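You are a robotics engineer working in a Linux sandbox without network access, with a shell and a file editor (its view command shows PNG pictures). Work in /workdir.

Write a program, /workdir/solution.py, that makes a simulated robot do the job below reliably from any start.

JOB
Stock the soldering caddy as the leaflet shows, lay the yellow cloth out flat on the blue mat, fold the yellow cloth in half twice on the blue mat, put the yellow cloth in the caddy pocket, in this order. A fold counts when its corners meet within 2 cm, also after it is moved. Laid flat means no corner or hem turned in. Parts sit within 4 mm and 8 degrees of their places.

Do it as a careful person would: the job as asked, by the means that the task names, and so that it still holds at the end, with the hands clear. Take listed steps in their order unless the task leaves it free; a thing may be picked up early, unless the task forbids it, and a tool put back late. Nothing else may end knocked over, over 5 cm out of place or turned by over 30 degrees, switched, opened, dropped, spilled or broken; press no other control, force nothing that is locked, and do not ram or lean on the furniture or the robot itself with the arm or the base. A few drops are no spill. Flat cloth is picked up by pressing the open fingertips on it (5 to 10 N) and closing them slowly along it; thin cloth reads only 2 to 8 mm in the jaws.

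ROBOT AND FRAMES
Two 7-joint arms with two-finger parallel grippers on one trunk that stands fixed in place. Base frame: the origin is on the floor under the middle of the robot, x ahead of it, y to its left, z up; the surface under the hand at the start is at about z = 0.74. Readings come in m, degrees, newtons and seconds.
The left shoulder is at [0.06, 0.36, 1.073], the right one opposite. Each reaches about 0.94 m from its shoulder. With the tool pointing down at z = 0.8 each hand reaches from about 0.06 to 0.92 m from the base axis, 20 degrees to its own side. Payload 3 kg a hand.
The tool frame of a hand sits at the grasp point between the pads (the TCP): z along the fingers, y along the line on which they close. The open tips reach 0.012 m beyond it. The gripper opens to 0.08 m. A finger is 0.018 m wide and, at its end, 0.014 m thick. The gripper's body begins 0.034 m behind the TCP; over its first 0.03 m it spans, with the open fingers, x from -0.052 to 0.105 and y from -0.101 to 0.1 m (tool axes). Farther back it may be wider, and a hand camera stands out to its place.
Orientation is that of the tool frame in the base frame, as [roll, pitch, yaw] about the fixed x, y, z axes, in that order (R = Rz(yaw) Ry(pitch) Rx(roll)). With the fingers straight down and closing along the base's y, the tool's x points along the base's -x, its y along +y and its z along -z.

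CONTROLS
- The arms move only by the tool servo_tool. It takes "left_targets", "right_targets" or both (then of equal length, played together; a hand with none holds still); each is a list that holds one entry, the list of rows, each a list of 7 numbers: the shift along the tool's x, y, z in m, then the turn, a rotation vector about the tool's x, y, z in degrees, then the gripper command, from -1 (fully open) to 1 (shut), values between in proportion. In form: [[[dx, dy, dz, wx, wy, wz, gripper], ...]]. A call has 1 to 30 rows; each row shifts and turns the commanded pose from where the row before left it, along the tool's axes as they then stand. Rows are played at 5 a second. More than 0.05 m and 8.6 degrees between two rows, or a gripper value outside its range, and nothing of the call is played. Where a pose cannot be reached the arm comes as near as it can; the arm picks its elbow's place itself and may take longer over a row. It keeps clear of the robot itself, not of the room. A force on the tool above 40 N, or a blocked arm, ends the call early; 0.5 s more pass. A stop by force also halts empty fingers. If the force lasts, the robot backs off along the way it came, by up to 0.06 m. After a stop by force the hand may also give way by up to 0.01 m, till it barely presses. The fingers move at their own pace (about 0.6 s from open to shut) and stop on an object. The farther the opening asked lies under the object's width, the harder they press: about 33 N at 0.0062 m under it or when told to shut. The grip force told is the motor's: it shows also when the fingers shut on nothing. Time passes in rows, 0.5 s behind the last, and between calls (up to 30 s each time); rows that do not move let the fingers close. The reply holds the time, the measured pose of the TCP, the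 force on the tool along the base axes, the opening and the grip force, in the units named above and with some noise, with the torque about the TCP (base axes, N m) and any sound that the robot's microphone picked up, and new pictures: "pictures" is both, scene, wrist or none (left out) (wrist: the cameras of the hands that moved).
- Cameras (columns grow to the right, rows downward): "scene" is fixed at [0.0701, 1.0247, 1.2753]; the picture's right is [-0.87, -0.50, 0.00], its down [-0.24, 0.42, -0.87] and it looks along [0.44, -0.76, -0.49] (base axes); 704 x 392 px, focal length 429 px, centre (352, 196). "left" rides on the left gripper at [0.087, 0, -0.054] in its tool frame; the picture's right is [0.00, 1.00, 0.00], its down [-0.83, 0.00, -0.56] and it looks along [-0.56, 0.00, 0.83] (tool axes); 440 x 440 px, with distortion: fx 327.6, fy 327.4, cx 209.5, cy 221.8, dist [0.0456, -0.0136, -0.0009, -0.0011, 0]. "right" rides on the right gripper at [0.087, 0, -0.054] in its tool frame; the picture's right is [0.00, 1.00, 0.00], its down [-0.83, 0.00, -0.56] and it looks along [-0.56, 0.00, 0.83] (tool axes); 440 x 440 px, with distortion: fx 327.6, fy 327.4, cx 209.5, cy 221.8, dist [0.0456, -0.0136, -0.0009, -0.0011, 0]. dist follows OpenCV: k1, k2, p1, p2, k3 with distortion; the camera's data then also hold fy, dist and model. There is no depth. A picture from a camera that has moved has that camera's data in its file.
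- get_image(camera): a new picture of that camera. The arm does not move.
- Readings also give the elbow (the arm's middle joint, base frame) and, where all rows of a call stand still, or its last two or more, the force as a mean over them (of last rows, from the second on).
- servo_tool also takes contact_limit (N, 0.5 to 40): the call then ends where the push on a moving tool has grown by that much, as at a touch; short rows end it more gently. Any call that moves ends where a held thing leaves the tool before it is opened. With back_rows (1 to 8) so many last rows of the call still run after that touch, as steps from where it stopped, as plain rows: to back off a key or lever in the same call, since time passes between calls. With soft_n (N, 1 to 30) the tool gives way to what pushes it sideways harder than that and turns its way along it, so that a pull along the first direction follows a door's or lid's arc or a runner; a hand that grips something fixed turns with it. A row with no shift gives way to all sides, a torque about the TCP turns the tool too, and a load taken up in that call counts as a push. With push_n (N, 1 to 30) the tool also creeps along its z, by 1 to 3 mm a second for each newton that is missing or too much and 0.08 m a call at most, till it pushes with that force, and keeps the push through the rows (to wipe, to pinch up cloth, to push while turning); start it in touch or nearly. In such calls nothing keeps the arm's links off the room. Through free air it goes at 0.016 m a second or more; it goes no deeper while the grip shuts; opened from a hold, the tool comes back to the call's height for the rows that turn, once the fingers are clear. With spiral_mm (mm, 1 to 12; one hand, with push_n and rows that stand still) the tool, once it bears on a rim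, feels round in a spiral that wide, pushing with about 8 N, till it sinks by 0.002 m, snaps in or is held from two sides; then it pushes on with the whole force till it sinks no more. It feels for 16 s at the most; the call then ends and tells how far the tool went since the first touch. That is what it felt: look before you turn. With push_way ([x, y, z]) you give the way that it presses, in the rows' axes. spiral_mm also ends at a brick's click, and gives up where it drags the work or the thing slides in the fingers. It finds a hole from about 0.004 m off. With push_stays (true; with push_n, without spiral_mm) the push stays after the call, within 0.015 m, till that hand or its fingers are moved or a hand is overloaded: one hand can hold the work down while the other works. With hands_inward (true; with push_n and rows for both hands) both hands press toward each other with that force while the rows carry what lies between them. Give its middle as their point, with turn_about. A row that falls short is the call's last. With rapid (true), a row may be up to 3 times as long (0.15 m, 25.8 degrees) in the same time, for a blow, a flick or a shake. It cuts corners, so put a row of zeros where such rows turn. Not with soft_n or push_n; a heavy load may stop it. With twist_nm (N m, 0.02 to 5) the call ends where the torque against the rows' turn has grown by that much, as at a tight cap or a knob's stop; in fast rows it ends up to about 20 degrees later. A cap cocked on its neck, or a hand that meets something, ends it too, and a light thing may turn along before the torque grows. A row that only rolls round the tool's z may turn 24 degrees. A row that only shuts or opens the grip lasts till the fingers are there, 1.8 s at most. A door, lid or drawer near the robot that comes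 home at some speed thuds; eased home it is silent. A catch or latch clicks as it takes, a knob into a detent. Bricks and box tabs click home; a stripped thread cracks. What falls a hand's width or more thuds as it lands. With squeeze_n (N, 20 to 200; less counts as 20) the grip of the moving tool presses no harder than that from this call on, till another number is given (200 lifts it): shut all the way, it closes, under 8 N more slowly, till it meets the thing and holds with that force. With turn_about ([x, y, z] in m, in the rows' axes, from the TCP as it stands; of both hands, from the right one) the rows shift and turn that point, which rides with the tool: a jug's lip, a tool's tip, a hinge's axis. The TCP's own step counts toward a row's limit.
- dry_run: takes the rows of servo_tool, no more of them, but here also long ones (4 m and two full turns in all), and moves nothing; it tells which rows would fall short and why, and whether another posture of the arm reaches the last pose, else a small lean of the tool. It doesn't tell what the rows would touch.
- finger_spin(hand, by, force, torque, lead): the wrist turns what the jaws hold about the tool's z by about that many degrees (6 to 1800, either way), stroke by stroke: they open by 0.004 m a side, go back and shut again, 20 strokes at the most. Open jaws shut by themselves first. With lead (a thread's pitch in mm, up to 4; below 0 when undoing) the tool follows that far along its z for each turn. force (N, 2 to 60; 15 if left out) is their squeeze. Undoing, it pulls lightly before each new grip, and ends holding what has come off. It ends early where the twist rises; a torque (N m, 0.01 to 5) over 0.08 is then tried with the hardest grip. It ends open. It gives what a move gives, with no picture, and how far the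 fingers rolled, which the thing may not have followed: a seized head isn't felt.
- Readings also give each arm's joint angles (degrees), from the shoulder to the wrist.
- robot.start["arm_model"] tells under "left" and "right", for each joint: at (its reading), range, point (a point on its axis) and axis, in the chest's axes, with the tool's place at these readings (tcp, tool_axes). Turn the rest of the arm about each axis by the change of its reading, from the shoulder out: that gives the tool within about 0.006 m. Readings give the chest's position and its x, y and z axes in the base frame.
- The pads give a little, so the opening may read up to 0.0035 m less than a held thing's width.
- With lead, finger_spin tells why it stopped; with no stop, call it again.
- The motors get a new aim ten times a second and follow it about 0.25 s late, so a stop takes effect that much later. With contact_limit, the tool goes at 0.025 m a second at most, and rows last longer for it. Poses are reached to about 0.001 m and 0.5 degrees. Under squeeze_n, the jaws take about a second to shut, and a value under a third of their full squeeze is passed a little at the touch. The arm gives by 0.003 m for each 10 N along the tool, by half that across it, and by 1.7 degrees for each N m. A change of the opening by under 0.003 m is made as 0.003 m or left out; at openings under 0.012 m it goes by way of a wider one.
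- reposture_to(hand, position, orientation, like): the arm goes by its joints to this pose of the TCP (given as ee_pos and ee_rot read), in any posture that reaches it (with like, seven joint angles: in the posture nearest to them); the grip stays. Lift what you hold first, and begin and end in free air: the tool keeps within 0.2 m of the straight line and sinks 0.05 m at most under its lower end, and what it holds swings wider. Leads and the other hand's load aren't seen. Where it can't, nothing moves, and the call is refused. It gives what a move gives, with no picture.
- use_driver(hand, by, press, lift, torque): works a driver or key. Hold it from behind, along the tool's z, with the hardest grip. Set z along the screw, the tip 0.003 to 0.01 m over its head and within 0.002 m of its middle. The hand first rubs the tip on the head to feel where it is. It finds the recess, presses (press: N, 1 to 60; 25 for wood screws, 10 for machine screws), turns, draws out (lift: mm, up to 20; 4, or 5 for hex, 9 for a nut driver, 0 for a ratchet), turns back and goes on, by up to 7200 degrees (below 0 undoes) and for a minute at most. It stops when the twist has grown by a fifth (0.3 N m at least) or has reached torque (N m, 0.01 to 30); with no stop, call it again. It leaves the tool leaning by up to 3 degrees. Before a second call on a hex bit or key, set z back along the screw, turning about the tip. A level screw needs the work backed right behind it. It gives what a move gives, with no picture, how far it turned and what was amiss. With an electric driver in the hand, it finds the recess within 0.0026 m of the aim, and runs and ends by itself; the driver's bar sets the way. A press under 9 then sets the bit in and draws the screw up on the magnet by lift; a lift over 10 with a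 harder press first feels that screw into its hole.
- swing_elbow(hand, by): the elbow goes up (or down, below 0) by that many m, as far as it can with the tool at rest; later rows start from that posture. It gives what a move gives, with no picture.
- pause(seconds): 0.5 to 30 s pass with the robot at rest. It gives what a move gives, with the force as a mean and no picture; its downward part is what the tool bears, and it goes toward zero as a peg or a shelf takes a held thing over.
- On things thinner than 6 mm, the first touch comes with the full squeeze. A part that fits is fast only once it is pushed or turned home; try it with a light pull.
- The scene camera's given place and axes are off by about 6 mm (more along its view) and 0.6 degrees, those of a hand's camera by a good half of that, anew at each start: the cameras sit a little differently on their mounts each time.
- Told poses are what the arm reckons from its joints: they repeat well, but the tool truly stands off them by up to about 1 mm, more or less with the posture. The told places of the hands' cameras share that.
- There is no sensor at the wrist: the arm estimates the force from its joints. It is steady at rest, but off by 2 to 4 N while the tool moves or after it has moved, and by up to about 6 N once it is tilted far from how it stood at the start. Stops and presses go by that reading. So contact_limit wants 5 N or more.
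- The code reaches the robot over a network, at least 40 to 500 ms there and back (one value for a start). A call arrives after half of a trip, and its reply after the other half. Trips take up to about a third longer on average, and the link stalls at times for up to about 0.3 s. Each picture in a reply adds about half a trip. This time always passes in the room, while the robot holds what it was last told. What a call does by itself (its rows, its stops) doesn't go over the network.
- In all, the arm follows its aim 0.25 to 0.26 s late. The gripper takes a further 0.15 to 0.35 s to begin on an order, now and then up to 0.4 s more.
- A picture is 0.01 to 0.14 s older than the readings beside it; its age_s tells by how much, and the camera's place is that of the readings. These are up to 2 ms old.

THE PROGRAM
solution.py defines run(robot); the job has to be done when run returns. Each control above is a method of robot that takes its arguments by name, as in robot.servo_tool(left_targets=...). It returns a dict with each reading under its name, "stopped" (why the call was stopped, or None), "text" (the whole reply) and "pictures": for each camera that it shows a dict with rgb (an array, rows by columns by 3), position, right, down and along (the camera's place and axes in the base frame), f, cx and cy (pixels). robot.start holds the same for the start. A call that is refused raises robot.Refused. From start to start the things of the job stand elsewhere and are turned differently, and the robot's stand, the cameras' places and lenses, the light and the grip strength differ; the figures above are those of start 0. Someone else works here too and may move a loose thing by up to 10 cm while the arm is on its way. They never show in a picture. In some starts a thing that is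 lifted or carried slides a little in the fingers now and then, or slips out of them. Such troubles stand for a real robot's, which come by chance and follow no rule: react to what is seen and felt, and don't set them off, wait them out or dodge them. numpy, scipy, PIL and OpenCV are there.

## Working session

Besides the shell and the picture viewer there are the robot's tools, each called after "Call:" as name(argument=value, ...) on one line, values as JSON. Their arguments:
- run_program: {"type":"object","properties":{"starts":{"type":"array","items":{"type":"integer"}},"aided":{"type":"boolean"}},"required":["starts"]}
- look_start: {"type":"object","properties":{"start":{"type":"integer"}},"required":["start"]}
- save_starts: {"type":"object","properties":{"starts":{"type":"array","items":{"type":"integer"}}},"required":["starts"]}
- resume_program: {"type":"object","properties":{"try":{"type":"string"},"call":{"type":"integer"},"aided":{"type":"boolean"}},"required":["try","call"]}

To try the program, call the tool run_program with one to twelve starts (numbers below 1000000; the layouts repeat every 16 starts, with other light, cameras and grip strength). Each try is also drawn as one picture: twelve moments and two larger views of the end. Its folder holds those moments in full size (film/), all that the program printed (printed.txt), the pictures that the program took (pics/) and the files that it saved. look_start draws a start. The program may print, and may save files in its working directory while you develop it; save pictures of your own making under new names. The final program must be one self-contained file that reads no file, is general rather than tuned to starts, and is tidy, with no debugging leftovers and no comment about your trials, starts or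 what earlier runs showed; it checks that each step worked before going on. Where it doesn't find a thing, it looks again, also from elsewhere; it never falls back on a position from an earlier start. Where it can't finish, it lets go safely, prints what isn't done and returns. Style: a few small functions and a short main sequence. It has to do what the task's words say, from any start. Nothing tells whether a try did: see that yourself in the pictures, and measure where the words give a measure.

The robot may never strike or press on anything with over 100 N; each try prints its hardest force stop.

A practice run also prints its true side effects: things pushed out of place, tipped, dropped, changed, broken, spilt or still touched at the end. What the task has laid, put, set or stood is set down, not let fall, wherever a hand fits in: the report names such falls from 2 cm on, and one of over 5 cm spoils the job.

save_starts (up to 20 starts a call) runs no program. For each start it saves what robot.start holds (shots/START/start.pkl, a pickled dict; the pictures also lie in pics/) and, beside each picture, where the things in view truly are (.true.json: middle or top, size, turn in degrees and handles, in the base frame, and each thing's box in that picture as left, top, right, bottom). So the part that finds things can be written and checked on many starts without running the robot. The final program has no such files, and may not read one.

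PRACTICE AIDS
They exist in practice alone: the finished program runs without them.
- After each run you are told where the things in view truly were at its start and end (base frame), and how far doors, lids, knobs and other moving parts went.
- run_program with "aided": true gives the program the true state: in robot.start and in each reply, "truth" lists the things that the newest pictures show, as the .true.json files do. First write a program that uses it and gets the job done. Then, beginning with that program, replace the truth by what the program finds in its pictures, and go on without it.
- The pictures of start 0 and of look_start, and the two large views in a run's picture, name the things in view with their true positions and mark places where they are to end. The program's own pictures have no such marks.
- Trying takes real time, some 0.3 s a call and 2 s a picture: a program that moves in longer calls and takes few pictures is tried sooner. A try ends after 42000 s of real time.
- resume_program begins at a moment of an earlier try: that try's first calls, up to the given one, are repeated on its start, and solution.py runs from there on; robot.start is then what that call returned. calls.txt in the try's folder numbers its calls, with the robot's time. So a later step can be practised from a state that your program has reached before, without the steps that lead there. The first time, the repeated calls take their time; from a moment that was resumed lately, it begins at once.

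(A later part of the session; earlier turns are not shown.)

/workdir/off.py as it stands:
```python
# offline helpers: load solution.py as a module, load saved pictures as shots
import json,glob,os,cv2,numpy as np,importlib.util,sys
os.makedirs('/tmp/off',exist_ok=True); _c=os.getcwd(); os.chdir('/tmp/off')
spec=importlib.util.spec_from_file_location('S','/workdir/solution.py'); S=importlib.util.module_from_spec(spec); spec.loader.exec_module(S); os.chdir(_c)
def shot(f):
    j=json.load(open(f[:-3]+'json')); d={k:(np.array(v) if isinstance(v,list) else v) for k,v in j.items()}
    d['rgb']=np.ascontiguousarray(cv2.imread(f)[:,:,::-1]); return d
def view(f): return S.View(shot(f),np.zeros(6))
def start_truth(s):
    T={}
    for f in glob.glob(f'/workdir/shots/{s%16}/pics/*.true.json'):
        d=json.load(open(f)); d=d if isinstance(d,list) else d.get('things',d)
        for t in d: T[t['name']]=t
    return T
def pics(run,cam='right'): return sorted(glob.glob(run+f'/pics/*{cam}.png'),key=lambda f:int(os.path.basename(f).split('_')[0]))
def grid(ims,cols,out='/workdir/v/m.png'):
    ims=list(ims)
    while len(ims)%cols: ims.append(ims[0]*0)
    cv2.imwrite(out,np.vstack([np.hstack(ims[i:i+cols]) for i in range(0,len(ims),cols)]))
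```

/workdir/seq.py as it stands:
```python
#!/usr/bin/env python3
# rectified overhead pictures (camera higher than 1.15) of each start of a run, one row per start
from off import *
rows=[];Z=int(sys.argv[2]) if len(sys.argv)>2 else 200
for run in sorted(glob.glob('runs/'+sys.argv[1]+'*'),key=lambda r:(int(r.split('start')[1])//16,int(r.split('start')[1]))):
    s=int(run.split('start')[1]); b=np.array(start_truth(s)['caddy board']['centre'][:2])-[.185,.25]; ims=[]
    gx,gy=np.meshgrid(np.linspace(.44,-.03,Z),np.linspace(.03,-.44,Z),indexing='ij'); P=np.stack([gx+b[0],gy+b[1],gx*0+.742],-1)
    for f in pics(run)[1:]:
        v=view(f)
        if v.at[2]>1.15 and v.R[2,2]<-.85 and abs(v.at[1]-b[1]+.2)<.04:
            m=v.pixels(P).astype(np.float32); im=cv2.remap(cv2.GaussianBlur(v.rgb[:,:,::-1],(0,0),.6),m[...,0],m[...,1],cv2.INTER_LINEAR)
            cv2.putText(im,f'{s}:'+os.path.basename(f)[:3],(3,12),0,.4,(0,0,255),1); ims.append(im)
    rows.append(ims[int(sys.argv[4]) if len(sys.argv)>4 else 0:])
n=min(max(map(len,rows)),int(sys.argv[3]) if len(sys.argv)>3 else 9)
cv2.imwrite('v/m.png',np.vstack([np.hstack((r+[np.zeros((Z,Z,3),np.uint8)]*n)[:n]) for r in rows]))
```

Call:
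run_program(starts=[200,211,226,245,256,276,294,314,335,337,365,375], aided=true)

```text
start 200: the program ran to its end; ended at 287 s after 144 calls; force stops 1, the hardest at 40 N; side effects: none; picture: runs/024_start200/film.png
truly, at the start (base frame, m): cleaner bottle middle [0.539, 0.45, 0.796], turned 8.0 degrees; flux bottle middle [0.589, 0.323, 0.78], turned 11.0 degrees; solder paste jar middle [0.375, 0.45, 0.772], turned 70.0 degrees; solder tube middle [0.449, 0.485, 0.779], turned -25.0 degrees; tip tinner pot middle [0.49, 0.373, 0.767], turned -20.0 degrees; solder mask bottle middle [0.256, 0.371, 0.752], turned -89.0 degrees; swab box middle [0.391, 0.367, 0.788], turned 5.0 degrees; braid box middle [0.262, 0.426, 0.749], turned 95.0 degrees; yellow cloth middle [0.496, -0.202, 0.757], its own corners [[0.587, -0.156, 0.749], [0.549, -0.227, 0.741], [0.441, -0.249, 0.741], [0.394, -0.144, 0.741]], 25% lying open; blue mat top [0.645, 0.145, 0.74], turned 90.0 degrees; soldering caddy middle [0.435, 0.154, 0.761], turned -90.0 degrees; caddy board middle [0.435, 0.22, 0.75], turned -90.0 degrees; caddy leaflet middle [0.751, 0.06, 0.873], turned -98.0 degrees
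truly, at the end (base frame, m): cleaner bottle middle [0.539, 0.45, 0.796], turned 8.0 degrees; flux bottle middle [0.589, 0.323, 0.78], turned 11.0 degrees; solder paste jar middle [0.375, 0.45, 0.772], turned 70.0 degrees; solder tube middle [0.449, 0.485, 0.779], turned -25.0 degrees; tip tinner pot middle [0.49, 0.373, 0.767], turned -20.0 degrees; solder mask bottle middle [0.256, 0.371, 0.752], turned -89.0 degrees; swab box middle [0.391, 0.367, 0.788], turned 5.0 degrees; braid box middle [0.262, 0.426, 0.749], turned 95.0 degrees; yellow cloth middle [0.461, -0.263, 0.744], its own corners [[0.613, -0.192, 0.747], [0.453, -0.42, 0.741], [0.411, -0.401, 0.75], [0.569, -0.166, 0.743]], 52% lying open; blue mat top [0.645, 0.145, 0.74], turned 90.0 degrees; caddy pocket top [0.435, 0.091, 0.754], turned -90.0 degrees; caddy leaflet middle [0.757, 0.061, 0.873], turned -97.0 degrees; soldering caddy middle [0.435, 0.154, 0.761], turned -90.0 degrees; caddy board middle [0.435, 0.22, 0.75], turned -90.0 degrees; servo box middle [0.535, -0.56, 0.757], turned -87.0 degrees; logger box middle [0.375, -0.56, 0.76], turned -87.0 degrees
truly, parts that move: brown carton left bottom flap turns from 90 (shut) to 0 (open) degrees: 0 at the start, 0 to 0 on the way, 0 at the end; brown carton left wall turns from 90 (shut) to 0 (open) degrees: 2 at the start, 2 to 2 on the way, 2 at the end; brown carton left top flap turns from 90 (shut) to 0 (open) degrees: 0 at the start, 0 to 0 on the way, 0 at the end; brown carton front bottom flap turns from 90 (shut) to 0 (open) degrees: 0 at the start, 0 to 0 on the way, 0 at the end

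start 211: the program ran to its end; ended at 431 s after 152 calls; force stops 0; side effects: none; picture: runs/024_start211/film.png
truly, at the start (base frame, m): cleaner bottle middle [0.581, 0.386, 0.796], turned -90.0 degrees; flux bottle middle [0.676, 0.287, 0.754], turned 89.0 degrees; solder paste jar middle [0.514, 0.46, 0.757], turned 4.0 degrees; solder tube middle [0.579, 0.439, 0.779], turned 136.0 degrees; tip tinner pot middle [0.454, 0.431, 0.764], turned -66.0 degrees; solder mask bottle middle [0.436, 0.347, 0.786], turned -58.0 degrees; swab box middle [0.502, 0.327, 0.788], turned 70.0 degrees; braid box middle [0.372, 0.38, 0.776], turned -116.0 degrees; yellow cloth middle [0.447, -0.254, 0.762], its own corners [[0.544, -0.235, 0.741], [0.485, -0.3, 0.741], [0.408, -0.291, 0.741], [0.458, -0.149, 0.76]], 22% lying open; blue mat top [0.695, 0.095, 0.74], turned 90.0 degrees; caddy pocket top [0.485, 0.041, 0.754], turned -90.0 degrees; caddy leaflet middle [0.793, -0.002, 0.873], turned -83.0 degrees; soldering caddy middle [0.485, 0.104, 0.761], turned -90.0 degrees; caddy board middle [0.485, 0.17, 0.75], turned -90.0 degrees
truly, at the end (base frame, m): cleaner bottle middle [0.581, 0.386, 0.796], turned -90.0 degrees; flux bottle middle [0.676, 0.287, 0.754], turned 89.0 degrees; solder paste jar middle [0.514, 0.46, 0.757], turned 4.0 degrees; solder tube middle [0.579, 0.439, 0.779], turned 136.0 degrees; tip tinner pot middle [0.454, 0.432, 0.764], turned -66.0 degrees; solder mask bottle middle [0.436, 0.347, 0.786], turned -58.0 degrees; swab box middle [0.502, 0.327, 0.788], turned 70.0 degrees; braid box middle [0.372, 0.38, 0.776], turned -116.0 degrees; yellow cloth middle [0.456, 0.019, 0.762], its own corners [[0.453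, 0.104, 0.758], [0.468, 0.075, 0.762], [0.403, 0.088, 0.763], [0.386, 0.084, 0.755]], 24% lying open; blue mat top [0.695, 0.095, 0.74], turned 90.0 degrees; caddy pocket top [0.485, 0.041, 0.754], turned -90.0 degrees; soldering caddy middle [0.485, 0.104, 0.761], turned -90.0 degrees; caddy board middle [0.485, 0.17, 0.75], turned -90.0 degrees; caddy leaflet middle [0.793, -0.002, 0.873], turned -83.0 degrees
truly, parts that move: brown carton left top flap turns from 90 (shut) to 0 (open) degrees: 0 at the start, 0 to 0 on the way, 0 at the end; brown carton front top flap turns from 90 (shut) to 0 (open) degrees: 0 at the start, 0 to 0 on the way, 0 at the end; brown carton left wall turns from 90 (shut) to 0 (open) degrees: 2 at the start, 2 to 2 on the way, 2 at the end

start 226: the program ran to its end; ended at 348 s after 121 calls; force stops 0; side effects: none; picture: runs/024_start226/film.png
truly, at the start (base frame, m): cleaner bottle middle [0.662, 0.561, 0.796], turned 57.0 degrees; flux bottle middle [0.697, 0.436, 0.78], turned -139.0 degrees; solder paste jar middle [0.571, 0.524, 0.772], turned -102.0 degrees; solder tube middle [0.462, 0.589, 0.779], turned 14.0 degrees; tip tinner pot middle [0.505, 0.536, 0.767], turned -90.0 degrees; solder mask bottle middle [0.591, 0.586, 0.776], turned 178.0 degrees; swab box middle [0.417, 0.637, 0.752], turned 169.0 degrees; braid box middle [0.359, 0.456, 0.749], turned 122.0 degrees; yellow cloth middle [0.565, -0.079, 0.758], its own corners [[0.669, -0.064, 0.745], [0.614, -0.122, 0.741], [0.529, -0.101, 0.741], [0.509, 0.001, 0.741]], 29% lying open; blue mat top [0.745, 0.245, 0.74], turned 90.0 degrees; caddy pocket top [0.535, 0.191, 0.754], turned -90.0 degrees; soldering caddy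 middle [0.535, 0.254, 0.761], turned -90.0 degrees; caddy board middle [0.535, 0.32, 0.75], turned -90.0 degrees; caddy leaflet middle [0.862, 0.331, 0.873], turned -91.0 degrees
truly, at the end (base frame, m): cleaner bottle middle [0.662, 0.561, 0.796], turned 57.0 degrees; flux bottle middle [0.697, 0.436, 0.78], turned -139.0 degrees; solder paste jar middle [0.571, 0.524, 0.772], turned -102.0 degrees; solder tube middle [0.462, 0.589, 0.779], turned 14.0 degrees; tip tinner pot middle [0.505, 0.536, 0.767], turned -90.0 degrees; solder mask bottle middle [0.591, 0.586, 0.776], turned 178.0 degrees; swab box middle [0.417, 0.637, 0.752], turned 169.0 degrees; braid box middle [0.359, 0.456, 0.749], turned 122.0 degrees; yellow cloth middle [0.533, 0.205, 0.762], its own corners [[0.501, 0.147, 0.763], [0.516, 0.229, 0.755], [0.488, 0.136, 0.762], [0.466, 0.097, 0.755]], 30% lying open; caddy pocket top [0.535, 0.191, 0.754], turned -90.0 degrees; soldering caddy middle [0.535, 0.254, 0.761], turned -90.0 degrees; caddy board middle [0.535, 0.32, 0.75], turned -90.0 degrees; caddy leaflet middle [0.862, 0.331, 0.873], turned -91.0 degrees
truly, parts that move: brown carton left top flap turns from 90 (shut) to 0 (open) degrees: 0 at the start, 0 to 0 on the way, 0 at the end; brown carton left wall turns from 90 (shut) to 0 (open) degrees: 2 at the start, 2 to 2 on the way, 2 at the end; brown carton left bottom flap turns from 90 (shut) to 0 (open) degrees: 0 at the start, 0 to 0 on the way, 0 at the end

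start 245: the program ran to its end; ended at 374 s after 129 calls; force stops 2, the hardest at 57 N; side effects: none; picture: runs/024_start245/film.png
truly, at the start (base frame, m): cleaner bottle middle [0.585, 0.415, 0.796], turned -73.0 degrees; flux bottle middle [0.634, 0.287, 0.78], turned 59.0 degrees; solder paste jar middle [0.483, 0.384, 0.772], turned -107.0 degrees; solder tube middle [0.386, 0.319, 0.789], turned -96.0 degrees; tip tinner pot middle [0.334, 0.278, 0.763], turned -179.0 degrees; solder mask bottle middle [0.54, 0.324, 0.786], turned -116.0 degrees; swab box middle [0.38, 0.496, 0.761], turned 19.0 degrees; braid box middle [0.356, 0.384, 0.776], turned -178.0 degrees; yellow cloth middle [0.423, -0.243, 0.759], its own corners [[0.526, -0.217, 0.741], [0.47, -0.289, 0.741], [0.378, -0.267, 0.741], [0.434, -0.158, 0.785]], 27% lying open; blue mat top [0.695, 0.095, 0.74], turned 90.0 degrees; caddy pocket top [0.485, 0.041, 0.754], turned -90.0 degrees; soldering caddy middle [0.485, 0.104, 0.761], turned -90.0 degrees; caddy leaflet middle [0.821, 0.151, 0.873], turned -99.0 degrees; caddy board middle [0.485, 0.17, 0.75], turned -90.0 degrees
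truly, at the end (base frame, m): cleaner bottle middle [0.585, 0.415, 0.796], turned -73.0 degrees; flux bottle middle [0.634, 0.287, 0.78], turned 59.0 degrees; solder paste jar middle [0.483, 0.384, 0.772], turned -107.0 degrees; solder tube middle [0.386, 0.319, 0.789], turned -96.0 degrees; tip tinner pot middle [0.334, 0.278, 0.763], turned -179.0 degrees; solder mask bottle middle [0.54, 0.324, 0.786], turned -116.0 degrees; swab box middle [0.38, 0.496, 0.761], turned 19.0 degrees; braid box middle [0.356, 0.384, 0.776], turned -178.0 degrees; yellow cloth middle [0.477, -0.286, 0.742], its own corners [[0.341, -0.145, 0.741], [0.605, -0.146, 0.741], [0.629, -0.429, 0.741], [0.34, -0.428, 0.75]], 94% lying open; blue mat top [0.695, 0.095, 0.74], turned 90.0 degrees; caddy pocket top [0.485, 0.041, 0.754], turned -90.0 degrees; logger box middle [0.425, -0.61, 0.76], turned -87.0 degrees; servo box middle [0.585, -0.61, 0.757], turned -87.0 degrees; soldering caddy middle [0.485, 0.104, 0.761], turned -90.0 degrees; caddy board middle [0.485, 0.17, 0.75], turned -90.0 degrees; brown carton left wall middle [0.465, -0.77, 0.748], turned to 2.0 degrees (shut 90.0, open 0.0)
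truly, parts that move: brown carton left bottom flap turns from 90 (shut) to 0 (open) degrees: 0 at the start, 0 to 0 on the way, 0 at the end; brown carton left wall turns from 90 (shut) to 0 (open) degrees: 2 at the start, 2 to 2 on the way, 2 at the end; brown carton left top flap turns from 90 (shut) to 0 (open) degrees: 0 at the start, 0 to 0 on the way, 0 at the end

start 256: the program ran to its end; ended at 377 s after 111 calls; force stops 0; side effects: none; picture: runs/024_start256/film.png
truly, at the start (base frame, m): cleaner bottle middle [0.698, 0.386, 0.796], turned -94.0 degrees; flux bottle middle [0.765, 0.28, 0.78], turned 42.0 degrees; solder paste jar middle [0.619, 0.386, 0.772], turned -90.0 degrees; solder tube middle [0.535, 0.329, 0.789], turned -87.0 degrees; tip tinner pot middle [0.555, 0.386, 0.767], turned -90.0 degrees; solder mask bottle middle [0.407, 0.283, 0.752], turned 90.0 degrees; swab box middle [0.486, 0.417, 0.788], turned 84.0 degrees; braid box middle [0.491, 0.32, 0.776], turned -90.0 degrees; yellow cloth middle [0.544, -0.3, 0.756], its own corners [[0.636, -0.247, 0.742], [0.602, -0.327, 0.741], [0.504, -0.332, 0.741], [0.467, -0.223, 0.741]], 32% lying open; blue mat top [0.795, 0.095, 0.74], turned 90.0 degrees; caddy pocket top [0.585, 0.041, 0.754], turned -90.0 degrees; soldering caddy middle [0.585, 0.104, 0.761], turned -90.0 degrees; caddy board middle [0.585, 0.17, 0.75], turned -90.0 degrees; caddy leaflet middle [0.909, -0.014, 0.873], turned -92.0 degrees
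truly, at the end (base frame, m): cleaner bottle middle [0.698, 0.386, 0.796], turned -94.0 degrees; tip tinner pot middle [0.555, 0.386, 0.767], turned -90.0 degrees; swab box middle [0.486, 0.417, 0.788], turned 84.0 degrees; braid box middle [0.491, 0.32, 0.776], turned -90.0 degrees; yellow cloth middle [0.614, -0.295, 0.742], its own corners [[0.443, -0.18, 0.741], [0.715, -0.122, 0.741], [0.784, -0.402, 0.741], [0.509, -0.466, 0.741]], 95% lying open; servo box middle [0.685, -0.61, 0.757], turned -87.0 degrees; caddy leaflet middle [0.909, -0.014, 0.873], turned -92.0 degrees; logger box middle [0.525, -0.61, 0.76], turned -87.0 degrees; soldering caddy middle [0.585, 0.104, 0.761], turned -90.0 degrees; caddy board middle [0.585, 0.17, 0.75], turned -90.0 degrees; screen box middle [0.745, -0.78, 0.755], turned -87.0 degrees; carton leaflet middle [0.994, -0.75, 0.873], turned -90.0 degrees
truly, parts that move: brown carton left bottom flap turns from 90 (shut) to 0 (open) degrees: 0 at the start, 0 to 0 on the way, 0 at the end; brown carton front bottom flap turns from 90 (shut) to 0 (open) degrees: 0 at the start, 0 to 0 on the way, 0 at the end; brown carton left top flap turns from 90 (shut) to 0 (open) degrees: 0 at the start, 0 to 0 on the way, 0 at the end; brown carton left wall turns from 90 (shut) to 0 (open) degrees: 2 at the start, 2 to 2 on the way, 2 at the end

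start 276: the program ran to its end; ended at 329 s after 143 calls; force stops 1, the hardest at 45 N; side effects: none; picture: runs/024_start276/film.png
truly, at the start (base frame, m): cleaner bottle middle [0.534, 0.547, 0.76], turned -11.0 degrees; flux bottle middle [0.585, 0.339, 0.78], turned -31.0 degrees; solder paste jar middle [0.469, 0.436, 0.772], turned -90.0 degrees; solder tube middle [0.491, 0.521, 0.75], turned 180.0 degrees; tip tinner pot middle [0.376, 0.491, 0.762], turned 155.0 degrees; solder mask bottle middle [0.308, 0.431, 0.786], turned -23.0 degrees; swab box middle [0.26, 0.534, 0.761], turned -48.0 degrees; braid box middle [0.28, 0.377, 0.772], turned 175.0 degrees; yellow cloth middle [0.441, -0.191, 0.756], its own corners [[0.527, -0.11, 0.743], [0.511, -0.207, 0.741], [0.411, -0.234, 0.741], [0.356, -0.118, 0.751]], 32% lying open; blue mat top [0.645, 0.145, 0.74], turned 90.0 degrees; caddy pocket top [0.435, 0.091, 0.754], turned -90.0 degrees; soldering caddy middle [0.435, 0.154, 0.761], turned -90.0 degrees; caddy board middle [0.435, 0.22, 0.75], turned -90.0 degrees; caddy leaflet middle [0.772, 0.101, 0.873], turned -106.0 degrees
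truly, at the end (base frame, m): cleaner bottle middle [0.534, 0.547, 0.76], turned -11.0 degrees; flux bottle middle [0.585, 0.339, 0.78], turned -31.0 degrees; solder paste jar middle [0.469, 0.436, 0.772], turned -90.0 degrees; solder tube middle [0.491, 0.521, 0.75], turned 180.0 degrees; tip tinner pot middle [0.376, 0.491, 0.762], turned 155.0 degrees; solder mask bottle middle [0.308, 0.431, 0.786], turned -23.0 degrees; swab box middle [0.26, 0.534, 0.761], turned -48.0 degrees; braid box middle [0.28, 0.377, 0.772], turned 175.0 degrees; yellow cloth middle [0.487, -0.251, 0.748], its own corners [[0.571, -0.183, 0.741], [0.503, -0.166, 0.741], [0.515, -0.179, 0.749], [0.483, -0.159, 0.747]], 28% lying open; blue mat top [0.645, 0.145, 0.74], turned 90.0 degrees; caddy pocket top [0.435, 0.091, 0.754], turned -90.0 degrees; servo box middle [0.535, -0.56, 0.757], turned -87.0 degrees; logger box middle [0.375, -0.56, 0.76], turned -87.0 degrees; caddy leaflet middle [0.772, 0.101, 0.873], turned -106.0 degrees; soldering caddy middle [0.435, 0.154, 0.761], turned -90.0 degrees
truly, parts that move: brown carton left bottom flap turns from 90 (shut) to 0 (open) degrees: 0 at the start, 0 to 0 on the way, 0 at the end; brown carton left wall turns from 90 (shut) to 0 (open) degrees: 2 at the start, 2 to 2 on the way, 2 at the end; brown carton left top flap turns from 90 (shut) to 0 (open) degrees: 0 at the start, 0 to 0 on the way, 0 at the end; brown carton front bottom flap turns from 90 (shut) to 0 (open) degrees: 0 at the start, 0 to 0 on the way, 0 at the end

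start 294: the program ran to its end; ended at 335 s after 119 calls; force stops 0; side effects: none; picture: runs/024_start294/film.png
truly, at the start (base frame, m): cleaner bottle middle [0.717, 0.423, 0.76], turned -42.0 degrees; flux bottle middle [0.688, 0.24, 0.78], turned 131.0 degrees; solder paste jar middle [0.372, 0.405, 0.757], turned -141.0 degrees; solder tube middle [0.61, 0.346, 0.789], turned 146.0 degrees; tip tinner pot middle [0.572, 0.274, 0.767], turned 154.0 degrees; solder mask bottle middle [0.484, 0.261, 0.786], turned -13.0 degrees; swab box middle [0.529, 0.35, 0.788], turned -70.0 degrees; braid box middle [0.476, 0.35, 0.776], turned -70.0 degrees; yellow cloth middle [0.498, -0.24, 0.76], its own corners [[0.6, -0.232, 0.742], [0.534, -0.287, 0.741], [0.444, -0.23, 0.741], [0.542, -0.165, 0.749]], 24% lying open; blue mat top [0.745, 0.045, 0.74], turned 90.0 degrees; caddy pocket top [0.535, -0.009, 0.754], turned -90.0 degrees; soldering caddy middle [0.535, 0.054, 0.761], turned -90.0 degrees; caddy board middle [0.535, 0.12, 0.75], turned -90.0 degrees; caddy leaflet middle [0.87, 0.01, 0.873], turned -92.0 degrees
truly, at the end (base frame, m): cleaner bottle middle [0.717, 0.423, 0.76], turned -42.0 degrees; flux bottle middle [0.688, 0.24, 0.78], turned 131.0 degrees; solder paste jar middle [0.372, 0.405, 0.757], turned -141.0 degrees; solder tube middle [0.61, 0.346, 0.789], turned 146.0 degrees; tip tinner pot middle [0.572, 0.274, 0.767], turned 154.0 degrees; solder mask bottle middle [0.484, 0.261, 0.786], turned -13.0 degrees; swab box middle [0.529, 0.35, 0.788], turned -70.0 degrees; braid box middle [0.476, 0.35, 0.776], turned -70.0 degrees; yellow cloth middle [0.552, -0.316, 0.752], its own corners [[0.472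, -0.179, 0.741], [0.607, -0.251, 0.744], [0.565, -0.519, 0.753], [0.507, -0.3, 0.743]], 37% lying open; blue mat top [0.745, 0.045, 0.74], turned 90.0 degrees; caddy pocket top [0.535, -0.009, 0.754], turned -90.0 degrees; servo box middle [0.635, -0.66, 0.757], turned -87.0 degrees; logger box middle [0.475, -0.66, 0.76], turned -87.0 degrees; soldering caddy middle [0.535, 0.054, 0.761], turned -90.0 degrees; caddy board middle [0.535, 0.12, 0.75], turned -90.0 degrees; brown carton left top flap middle [0.595, -0.82, 0.748], turned to 0.0 degrees (shut 90.0, open 0.0)
truly, parts that move: brown carton left top flap turns from 90 (shut) to 0 (open) degrees: 0 at the start, 0 to 0 on the way, 0 at the end; brown carton left wall turns from 90 (shut) to 0 (open) degrees: 2 at the start, 2 to 2 on the way, 2 at the end; brown carton left bottom flap turns from 90 (shut) to 0 (open) degrees: 0 at the start, 0 to 0 on the way, 0 at the end; brown carton front bottom flap turns from 90 (shut) to 0 (open) degrees: 0 at the start, 0 to 0 on the way, 0 at the end

start 314: the program ran to its end; ended at 219 s after 79 calls; force stops 0; side effects: none; picture: runs/024_start314/film.png
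truly, at the start (base frame, m): cleaner bottle middle [0.579, 0.349, 0.796], turned -91.0 degrees; flux bottle middle [0.681, 0.302, 0.754], turned -89.0 degrees; solder paste jar middle [0.512, 0.286, 0.772], turned -163.0 degrees; solder tube middle [0.526, 0.421, 0.75], turned 0.0 degrees; tip tinner pot middle [0.332, 0.237, 0.763], turned 77.0 degrees; solder mask bottle middle [0.303, 0.314, 0.752], turned -90.0 degrees; swab box middle [0.42, 0.268, 0.788], turned -129.0 degrees; braid box middle [0.471, 0.389, 0.766], turned -160.0 degrees; yellow cloth middle [0.463, -0.244, 0.758], its own corners [[0.574, -0.269, 0.743], [0.504, -0.306, 0.741], [0.412, -0.228, 0.741], [0.5, -0.181, 0.761]], 28% lying open; blue mat top [0.695, 0.045, 0.74], turned 90.0 degrees; caddy pocket top [0.485, -0.009, 0.754], turned -90.0 degrees; caddy leaflet middle [0.807, 0.129, 0.873], turned -93.0 degrees; soldering caddy middle [0.485, 0.054, 0.761], turned -90.0 degrees; caddy board middle [0.485, 0.12, 0.75], turned -90.0 degrees
truly, at the end (base frame, m): cleaner bottle middle [0.579, 0.349, 0.796], turned -91.0 degrees; flux bottle middle [0.681, 0.302, 0.754], turned -89.0 degrees; solder paste jar middle [0.512, 0.286, 0.772], turned -163.0 degrees; solder tube middle [0.526, 0.421, 0.75], turned 0.0 degrees; tip tinner pot middle [0.332, 0.237, 0.763], turned 77.0 degrees; solder mask bottle middle [0.303, 0.314, 0.752], turned -90.0 degrees; swab box middle [0.42, 0.268, 0.788], turned -129.0 degrees; braid box middle [0.471, 0.389, 0.766], turned -160.0 degrees; yellow cloth middle [0.443, -0.317, 0.744], its own corners [[0.297, -0.401, 0.755], [0.336, -0.404, 0.755], [0.485, -0.165, 0.741], [0.444, -0.16, 0.753]], 54% lying open; blue mat top [0.695, 0.045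, 0.74], turned 90.0 degrees; caddy pocket top [0.485, -0.009, 0.754], turned -90.0 degrees; soldering caddy middle [0.485, 0.054, 0.761], turned -90.0 degrees; caddy board middle [0.485, 0.12, 0.75], turned -90.0 degrees; servo box middle [0.585, -0.66, 0.757], turned -87.0 degrees
truly, parts that move: brown carton left top flap turns from 90 (shut) to 0 (open) degrees: 0 at the start, 0 to 0 on the way, 0 at the end; brown carton left wall turns from 90 (shut) to 0 (open) degrees: 2 at the start, 2 to 2 on the way, 2 at the end; brown carton left bottom flap turns from 90 (shut) to 0 (open) degrees: 0 at the start, 0 to 0 on the way, 0 at the end

start 335: the program crashed; ended at 346 s after 125 calls; force stops 0; side effects: wiper is still touched; picture: runs/024_start335/film.png
truly, at the start (base frame, m): cleaner bottle middle [0.528, 0.49, 0.76], turned -178.0 degrees; flux bottle middle [0.613, 0.294, 0.78], turned -179.0 degrees; solder paste jar middle [0.462, 0.368, 0.772], turned -2.0 degrees; solder tube middle [0.469, 0.32, 0.789], turned -90.0 degrees; tip tinner pot middle [0.405, 0.386, 0.767], turned -90.0 degrees; solder mask bottle middle [0.252, 0.348, 0.752], turned 90.0 degrees; swab box middle [0.3, 0.476, 0.752], turned 47.0 degrees; braid box middle [0.341, 0.32, 0.776], turned -90.0 degrees; yellow cloth middle [0.385, -0.214, 0.756], its own corners [[0.502, -0.205, 0.743], [0.434, -0.26, 0.741], [0.289, -0.224, 0.741], [0.328, -0.104, 0.741]], 31% lying open; blue mat top [0.645, 0.095, 0.74], turned 90.0 degrees; caddy pocket top [0.435, 0.041, 0.754], turned -90.0 degrees; soldering caddy middle [0.435, 0.104, 0.761], turned -90.0 degrees; caddy board middle [0.435, 0.17, 0.75], turned -90.0 degrees; caddy leaflet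 middle [0.758, 0.181, 0.873], turned -86.0 degrees
truly, at the end (base frame, m): cleaner bottle middle [0.528, 0.49, 0.76], turned -178.0 degrees; flux bottle middle [0.613, 0.294, 0.78], turned -179.0 degrees; solder paste jar middle [0.462, 0.368, 0.772], turned -2.0 degrees; solder tube middle [0.469, 0.32, 0.789], turned -90.0 degrees; tip tinner pot middle [0.405, 0.386, 0.767], turned -90.0 degrees; solder mask bottle middle [0.252, 0.348, 0.752], turned 90.0 degrees; swab box middle [0.3, 0.476, 0.752], turned 47.0 degrees; braid box middle [0.341, 0.32, 0.776], turned -90.0 degrees; yellow cloth middle [0.449, -0.256, 0.76], its own corners [[0.525, -0.37, 0.771], [0.434, -0.216, 0.741], [0.389, -0.132, 0.749], [0.459, -0.254, 0.741]], 27% lying open; blue mat top [0.645, 0.095, 0.74], turned 90.0 degrees; caddy pocket top [0.435, 0.041, 0.754], turned -90.0 degrees; soldering caddy middle [0.435, 0.104, 0.761], turned -90.0 degrees; caddy board middle [0.435, 0.17, 0.75], turned -90.0 degrees
truly, parts that move: brown carton left top flap turns from 90 (shut) to 0 (open) degrees: 0 at the start, 0 to 0 on the way, 0 at the end
Traceback (most recent call last):
  File "solution.py", line 730, in run
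    flat=lay_flat(rig,bench)
  File "solution.py", line 679, in lay_flat
    tried = spread(rig, shape, place, tried, *plan) if plan else sweep(rig, bench, shape, tried)
            ~~~~~~^^^^^^^^^^^^^^^^^^^^^^^^^^^^^^^^^
  File "solution.py", line 660, in spread
    carry.tighten(middle - way * 0.1, length + 0.04, line)
    ~~~~~~~~~~~~~^^^^^^^^^^^^^^^^^^^^^^^^^^^^^^^^^^^^^^^^^
  File "solution.py", line 521, in tighten
    stop = self.rig.play(dict(zip(HANDS, zip(*track))), contact_limit=6)
  File "solution.py", line 148, in play
    self.now = self.robot.servo_tool(**rows, **options)
               ~~~~~~~~~~~~~~~~~~~~~^^^^^^^^^^^^^^^^^^^
Refused: row 1 steps farther than a row can; nothing moved

start 337: the program ran to its end; ended at 308 s after 104 calls; force stops 0; side effects: none; picture: runs/024_start337/film.png
truly, at the start (base frame, m): cleaner bottle middle [0.62, 0.485, 0.796], turned 93.0 degrees; flux bottle middle [0.615, 0.404, 0.79], turned -68.0 degrees; solder paste jar middle [0.519, 0.408, 0.772], turned -146.0 degrees; solder tube middle [0.556, 0.461, 0.789], turned -54.0 degrees; tip tinner pot middle [0.533, 0.529, 0.765], turned -121.0 degrees; solder mask bottle middle [0.408, 0.534, 0.776], turned 127.0 degrees; swab box middle [0.638, 0.538, 0.778], turned 165.0 degrees; braid box middle [0.36, 0.431, 0.749], turned -52.0 degrees; yellow cloth middle [0.592, -0.141, 0.757], its own corners [[0.702, -0.122, 0.744], [0.647, -0.193, 0.741], [0.547, -0.156, 0.741], [0.551, -0.037, 0.741]], 28% lying open; blue mat top [0.745, 0.195, 0.74], turned 90.0 degrees; caddy pocket top [0.535, 0.141, 0.754], turned -90.0 degrees; soldering caddy middle [0.535, 0.204, 0.761], turned -90.0 degrees; caddy board middle [0.535, 0.27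, 0.75], turned -90.0 degrees
truly, at the end (base frame, m): cleaner bottle middle [0.62, 0.485, 0.796], turned 93.0 degrees; flux bottle middle [0.615, 0.404, 0.79], turned -68.0 degrees; solder paste jar middle [0.519, 0.408, 0.772], turned -146.0 degrees; solder tube middle [0.556, 0.461, 0.789], turned -54.0 degrees; tip tinner pot middle [0.533, 0.529, 0.765], turned -121.0 degrees; solder mask bottle middle [0.408, 0.534, 0.776], turned 127.0 degrees; swab box middle [0.638, 0.538, 0.778], turned 165.0 degrees; braid box middle [0.36, 0.431, 0.749], turned -52.0 degrees; yellow cloth middle [0.515, 0.123, 0.764], its own corners [[0.504, 0.231, 0.758], [0.55, 0.053, 0.784], [0.457, 0.175, 0.784], [0.456, 0.221, 0.773]], 29% lying open; blue mat top [0.745, 0.195, 0.74], turned 90.0 degrees; caddy pocket top [0.535, 0.141, 0.754], turned -90.0 degrees; soldering caddy middle [0.535, 0.204, 0.761], turned -90.0 degrees; caddy board middle [0.535, 0.27, 0.75], turned -90.0 degrees; caddy leaflet middle [0.872, 0.161, 0.873], turned -104.0 degrees
truly, parts that move: brown carton left top flap turns from 90 (shut) to 0 (open) degrees: 0 at the start, 0 to 0 on the way, 0 at the end; brown carton left wall turns from 90 (shut) to 0 (open) degrees: 2 at the start, 2 to 2 on the way, 2 at the end; brown carton left bottom flap turns from 90 (shut) to 0 (open) degrees: 0 at the start, 0 to 0 on the way, 0 at the end

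start 365: the program crashed; ended at 246 s after 90 calls; force stops 0; side effects: wiper is still touched; picture: runs/024_start365/film.png
truly, at the start (base frame, m): cleaner bottle middle [0.745, 0.404, 0.76], turned 88.0 degrees; flux bottle middle [0.685, 0.239, 0.78], turned 94.0 degrees; solder paste jar middle [0.537, 0.326, 0.772], turned -156.0 degrees; solder tube middle [0.42, 0.435, 0.779], turned 99.0 degrees; tip tinner pot middle [0.505, 0.386, 0.767], turned -90.0 degrees; solder mask bottle middle [0.614, 0.414, 0.786], turned 162.0 degrees; swab box middle [0.432, 0.38, 0.788], turned -47.0 degrees; braid box middle [0.441, 0.32, 0.776], turned -90.0 degrees; yellow cloth middle [0.567, -0.191, 0.759], its own corners [[0.673, -0.178, 0.741], [0.602, -0.247, 0.741], [0.518, -0.182, 0.741], [0.623, -0.124, 0.755]], 27% lying open; blue mat top [0.745, 0.095, 0.74], turned 90.0 degrees; caddy pocket top [0.535, 0.041, 0.754], turned -90.0 degrees; soldering caddy middle [0.535, 0.104, 0.761], turned -90.0 degrees; caddy board middle [0.535, 0.17, 0.75], turned -90.0 degrees; caddy leaflet middle [0.871, 0.167, 0.873], turned -91.0 degrees
truly, at the end (base frame, m): solder paste jar middle [0.537, 0.326, 0.772], turned -156.0 degrees; solder tube middle [0.42, 0.435, 0.779], turned 99.0 degrees; tip tinner pot middle [0.505, 0.386, 0.767], turned -90.0 degrees; swab box middle [0.432, 0.38, 0.788], turned -47.0 degrees; braid box middle [0.441, 0.32, 0.776], turned -90.0 degrees; yellow cloth middle [0.547, -0.292, 0.755], its own corners [[0.394, -0.409, 0.746], [0.516, -0.245, 0.744], [0.656, -0.196, 0.741], [0.641, -0.395, 0.79]], 57% lying open; caddy pocket top [0.535, 0.041, 0.754], turned -90.0 degrees; soldering caddy middle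 [0.535, 0.104, 0.761], turned -90.0 degrees; caddy board middle [0.535, 0.17, 0.75], turned -90.0 degrees
truly, parts that move: brown carton left bottom flap turns from 90 (shut) to 0 (open) degrees: 0 at the start, 0 to 0 on the way, 0 at the end; brown carton left wall turns from 90 (shut) to 0 (open) degrees: 2 at the start, 2 to 2 on the way, 2 at the end; brown carton front bottom flap turns from 90 (shut) to 0 (open) degrees: 0 at the start, 0 to 0 on the way, 0 at the end
Traceback (most recent call last):
  File "solution.py", line 730, in run
    flat=lay_flat(rig,bench)
  File "solution.py", line 679, in lay_flat
    tried = spread(rig, shape, place, tried, *plan) if plan else sweep(rig, bench, shape, tried)
            ~~~~~~^^^^^^^^^^^^^^^^^^^^^^^^^^^^^^^^^
  File "solution.py", line 660, in spread
    carry.tighten(middle - way * 0.1, length + 0.04, line)
    ~~~~~~~~~~~~~^^^^^^^^^^^^^^^^^^^^^^^^^^^^^^^^^^^^^^^^^
  File "solution.py", line 521, in tighten
    stop = self.rig.play(dict(zip(HANDS, zip(*track))), contact_limit=6)
  File "solution.py", line 148, in play
    self.now = self.robot.servo_tool(**rows, **options)
               ~~~~~~~~~~~~~~~~~~~~~^^^^^^^^^^^^^^^^^^^
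Refused: row 1 steps farther than a row can; nothing moved

start 375: the program ran to its end; ended at 312 s after 108 calls; force stops 1, the hardest at 50 N; side effects: none; picture: runs/024_start375/film.png
truly, at the start (base frame, m): cleaner bottle middle [0.609, 0.383, 0.796], turned 0.0 degrees; flux bottle middle [0.635, 0.264, 0.78], turned -74.0 degrees; solder paste jar middle [0.462, 0.419, 0.772], turned -36.0 degrees; solder tube middle [0.504, 0.303, 0.789], turned 1.0 degrees; tip tinner pot middle [0.452, 0.328, 0.767], turned -155.0 degrees; solder mask bottle middle [0.297, 0.262, 0.752], turned 92.0 degrees; swab box middle [0.401, 0.405, 0.788], turned 99.0 degrees; braid box middle [0.37, 0.355, 0.776], turned -12.0 degrees; yellow cloth middle [0.539, -0.231, 0.759], its own corners [[0.642, -0.227, 0.755], [0.581, -0.29, 0.741], [0.487, -0.235, 0.741], [0.551, -0.141, 0.741]], 25% lying open; blue mat top [0.695, 0.095, 0.74], turned 90.0 degrees; caddy pocket top [0.485, 0.041, 0.754], turned -90.0 degrees; soldering caddy middle [0.485, 0.104, 0.761], turned -90.0 degrees; caddy board middle [0.485, 0.17, 0.75], turned -90.0 degrees; caddy leaflet middle [0.812, 0.009, 0.873], turned -83.0 degrees
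truly, at the end (base frame, m): cleaner bottle middle [0.609, 0.383, 0.796], turned 0.0 degrees; flux bottle middle [0.635, 0.264, 0.78], turned -74.0 degrees; solder paste jar middle [0.462, 0.419, 0.772], turned -36.0 degrees; solder tube middle [0.504, 0.303, 0.789], turned 1.0 degrees; tip tinner pot middle [0.452, 0.328, 0.767], turned -155.0 degrees; solder mask bottle middle [0.297, 0.262, 0.752], turned 92.0 degrees; swab box middle [0.401, 0.405, 0.788], turned 99.0 degrees; braid box middle [0.37, 0.355, 0.776], turned -12.0 degrees; yellow cloth middle [0.495, 0.036, 0.767], its own corners [[0.442, 0.108, 0.776], [0.565, -0.02, 0.765], [0.408, 0.1, 0.766], [0.42, 0.105, 0.755]], 26% lying open; blue mat top [0.695, 0.095, 0.74], turned 90.0 degrees; caddy pocket top [0.485, 0.041, 0.754], turned -90.0 degrees; soldering caddy middle [0.485, 0.104, 0.761], turned -90.0 degrees; caddy board middle [0.485, 0.17, 0.75], turned -90.0 degrees; caddy leaflet middle [0.812, 0.009, 0.873], turned -83.0 degrees
truly, parts that move: brown carton left top flap turns from 90 (shut) to 0 (open) degrees: 0 at the start, 0 to 0 on the way, 0 at the end; brown carton front top flap turns from 90 (shut) to 0 (open) degrees: 0 at the start, 0 to 0 on the way, 0 at the end; brown carton left wall turns from 90 (shut) to 0 (open) degrees: 2 at the start, 2 to 2 on the way, 2 at the end
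```

```bash
cd /workdir && ./seq.py 024 140 11 && for d in runs/024_*; do echo "== ${d#runs/024_} $(grep -h '^state' $d/log.txt | sed 's/.*open //' | cut -c1-4 | tr '\n' ' ') | fail $(grep -c 'PINCH FAILED' $d/log.txt) short $(grep -c SHORT $d/log.txt)"; grep -h "gaps" $d/log.txt; done
```

```text
== start200 0.25 0.27 0.3  0.49 0.61 0.96 0.96 0.96 0.96 0.52  | fail 4 short 39
ONCE gaps [0.047, 0.051, 0.279, 0.279, 0.283, 0.291]
== start211 0.22 0.38 0.5  0.98 0.98 0.99 0.98 0.99 0.51 0.28  | fail 0 short 0
ONCE gaps [0.005, 0.017, 0.289, 0.29, 0.294, 0.294]
TWICE gaps [0.014, 0.037, 0.043, 0.044, 0.066, 0.07]
POCKET gaps [0.019, 0.033, 0.053, 0.066, 0.07, 0.083]
== start226 0.29 0.35 0.53 0.9  0.97 0.99 0.53 0.32  | fail 0 short 1
ONCE gaps [0.029, 0.046, 0.285, 0.286, 0.287, 0.293]
TWICE gaps [0.029, 0.032, 0.041, 0.05, 0.053, 0.075]
POCKET gaps [0.017, 0.045, 0.062, 0.084, 0.097, 0.141]
== start245 0.27 0.25 0.62 0.73 0.73 0.77 0.96 0.97 0.97  | fail 1 short 9
== start256 0.32 0.47 0.44 0.68 0.71 0.7  0.75 0.97  | fail 1 short 0
== start276 0.32 0.26 0.43 0.69 0.69 0.69 0.69 0.96 0.51 0.28  | fail 4 short 30
ONCE gaps [0.019, 0.02, 0.276, 0.288, 0.291, 0.302]
TWICE gaps [0.019, 0.022, 0.038, 0.057, 0.07, 0.091]
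== start294 0.24 0.44 0.76 0.69 0.94 0.39 0.45 0.37 0.3   | fail 1 short 2
== start314 0.28 0.42 0.62 0.6  0.94 0.54  | fail 2 short 0
ONCE gaps [0.036, 0.039, 0.274, 0.275, 0.291, 0.293]
== start335 0.31 0.21 0.33 0.42 0.34 0.63 0.89 0.89 0.33  | fail 1 short 12
== start337 0.28 0.37 0.78 0.95 0.98 0.54 0.29  | fail 0 short 0
ONCE gaps [0.012, 0.052, 0.278, 0.286, 0.289, 0.298]
TWICE gaps [0.041, 0.044, 0.083, 0.143, 0.172, 0.196]
POCKET gaps [0.047, 0.051, 0.078, 0.153, 0.186, 0.193]
== start365 0.27 0.37 0.4  0.33 0.33 0.51 0.61  | fail 0 short 1
== start375 0.25 0.34 0.6  0.98 0.97 0.52 0.27  | fail 0 short 1
ONCE gaps [0.019, 0.029, 0.268, 0.279, 0.284, 0.296]
TWICE gaps [0.009, 0.014, 0.022, 0.036, 0.039, 0.043]
POCKET gaps [0.017, 0.031, 0.036, 0.178, 0.192, 0.198]
```

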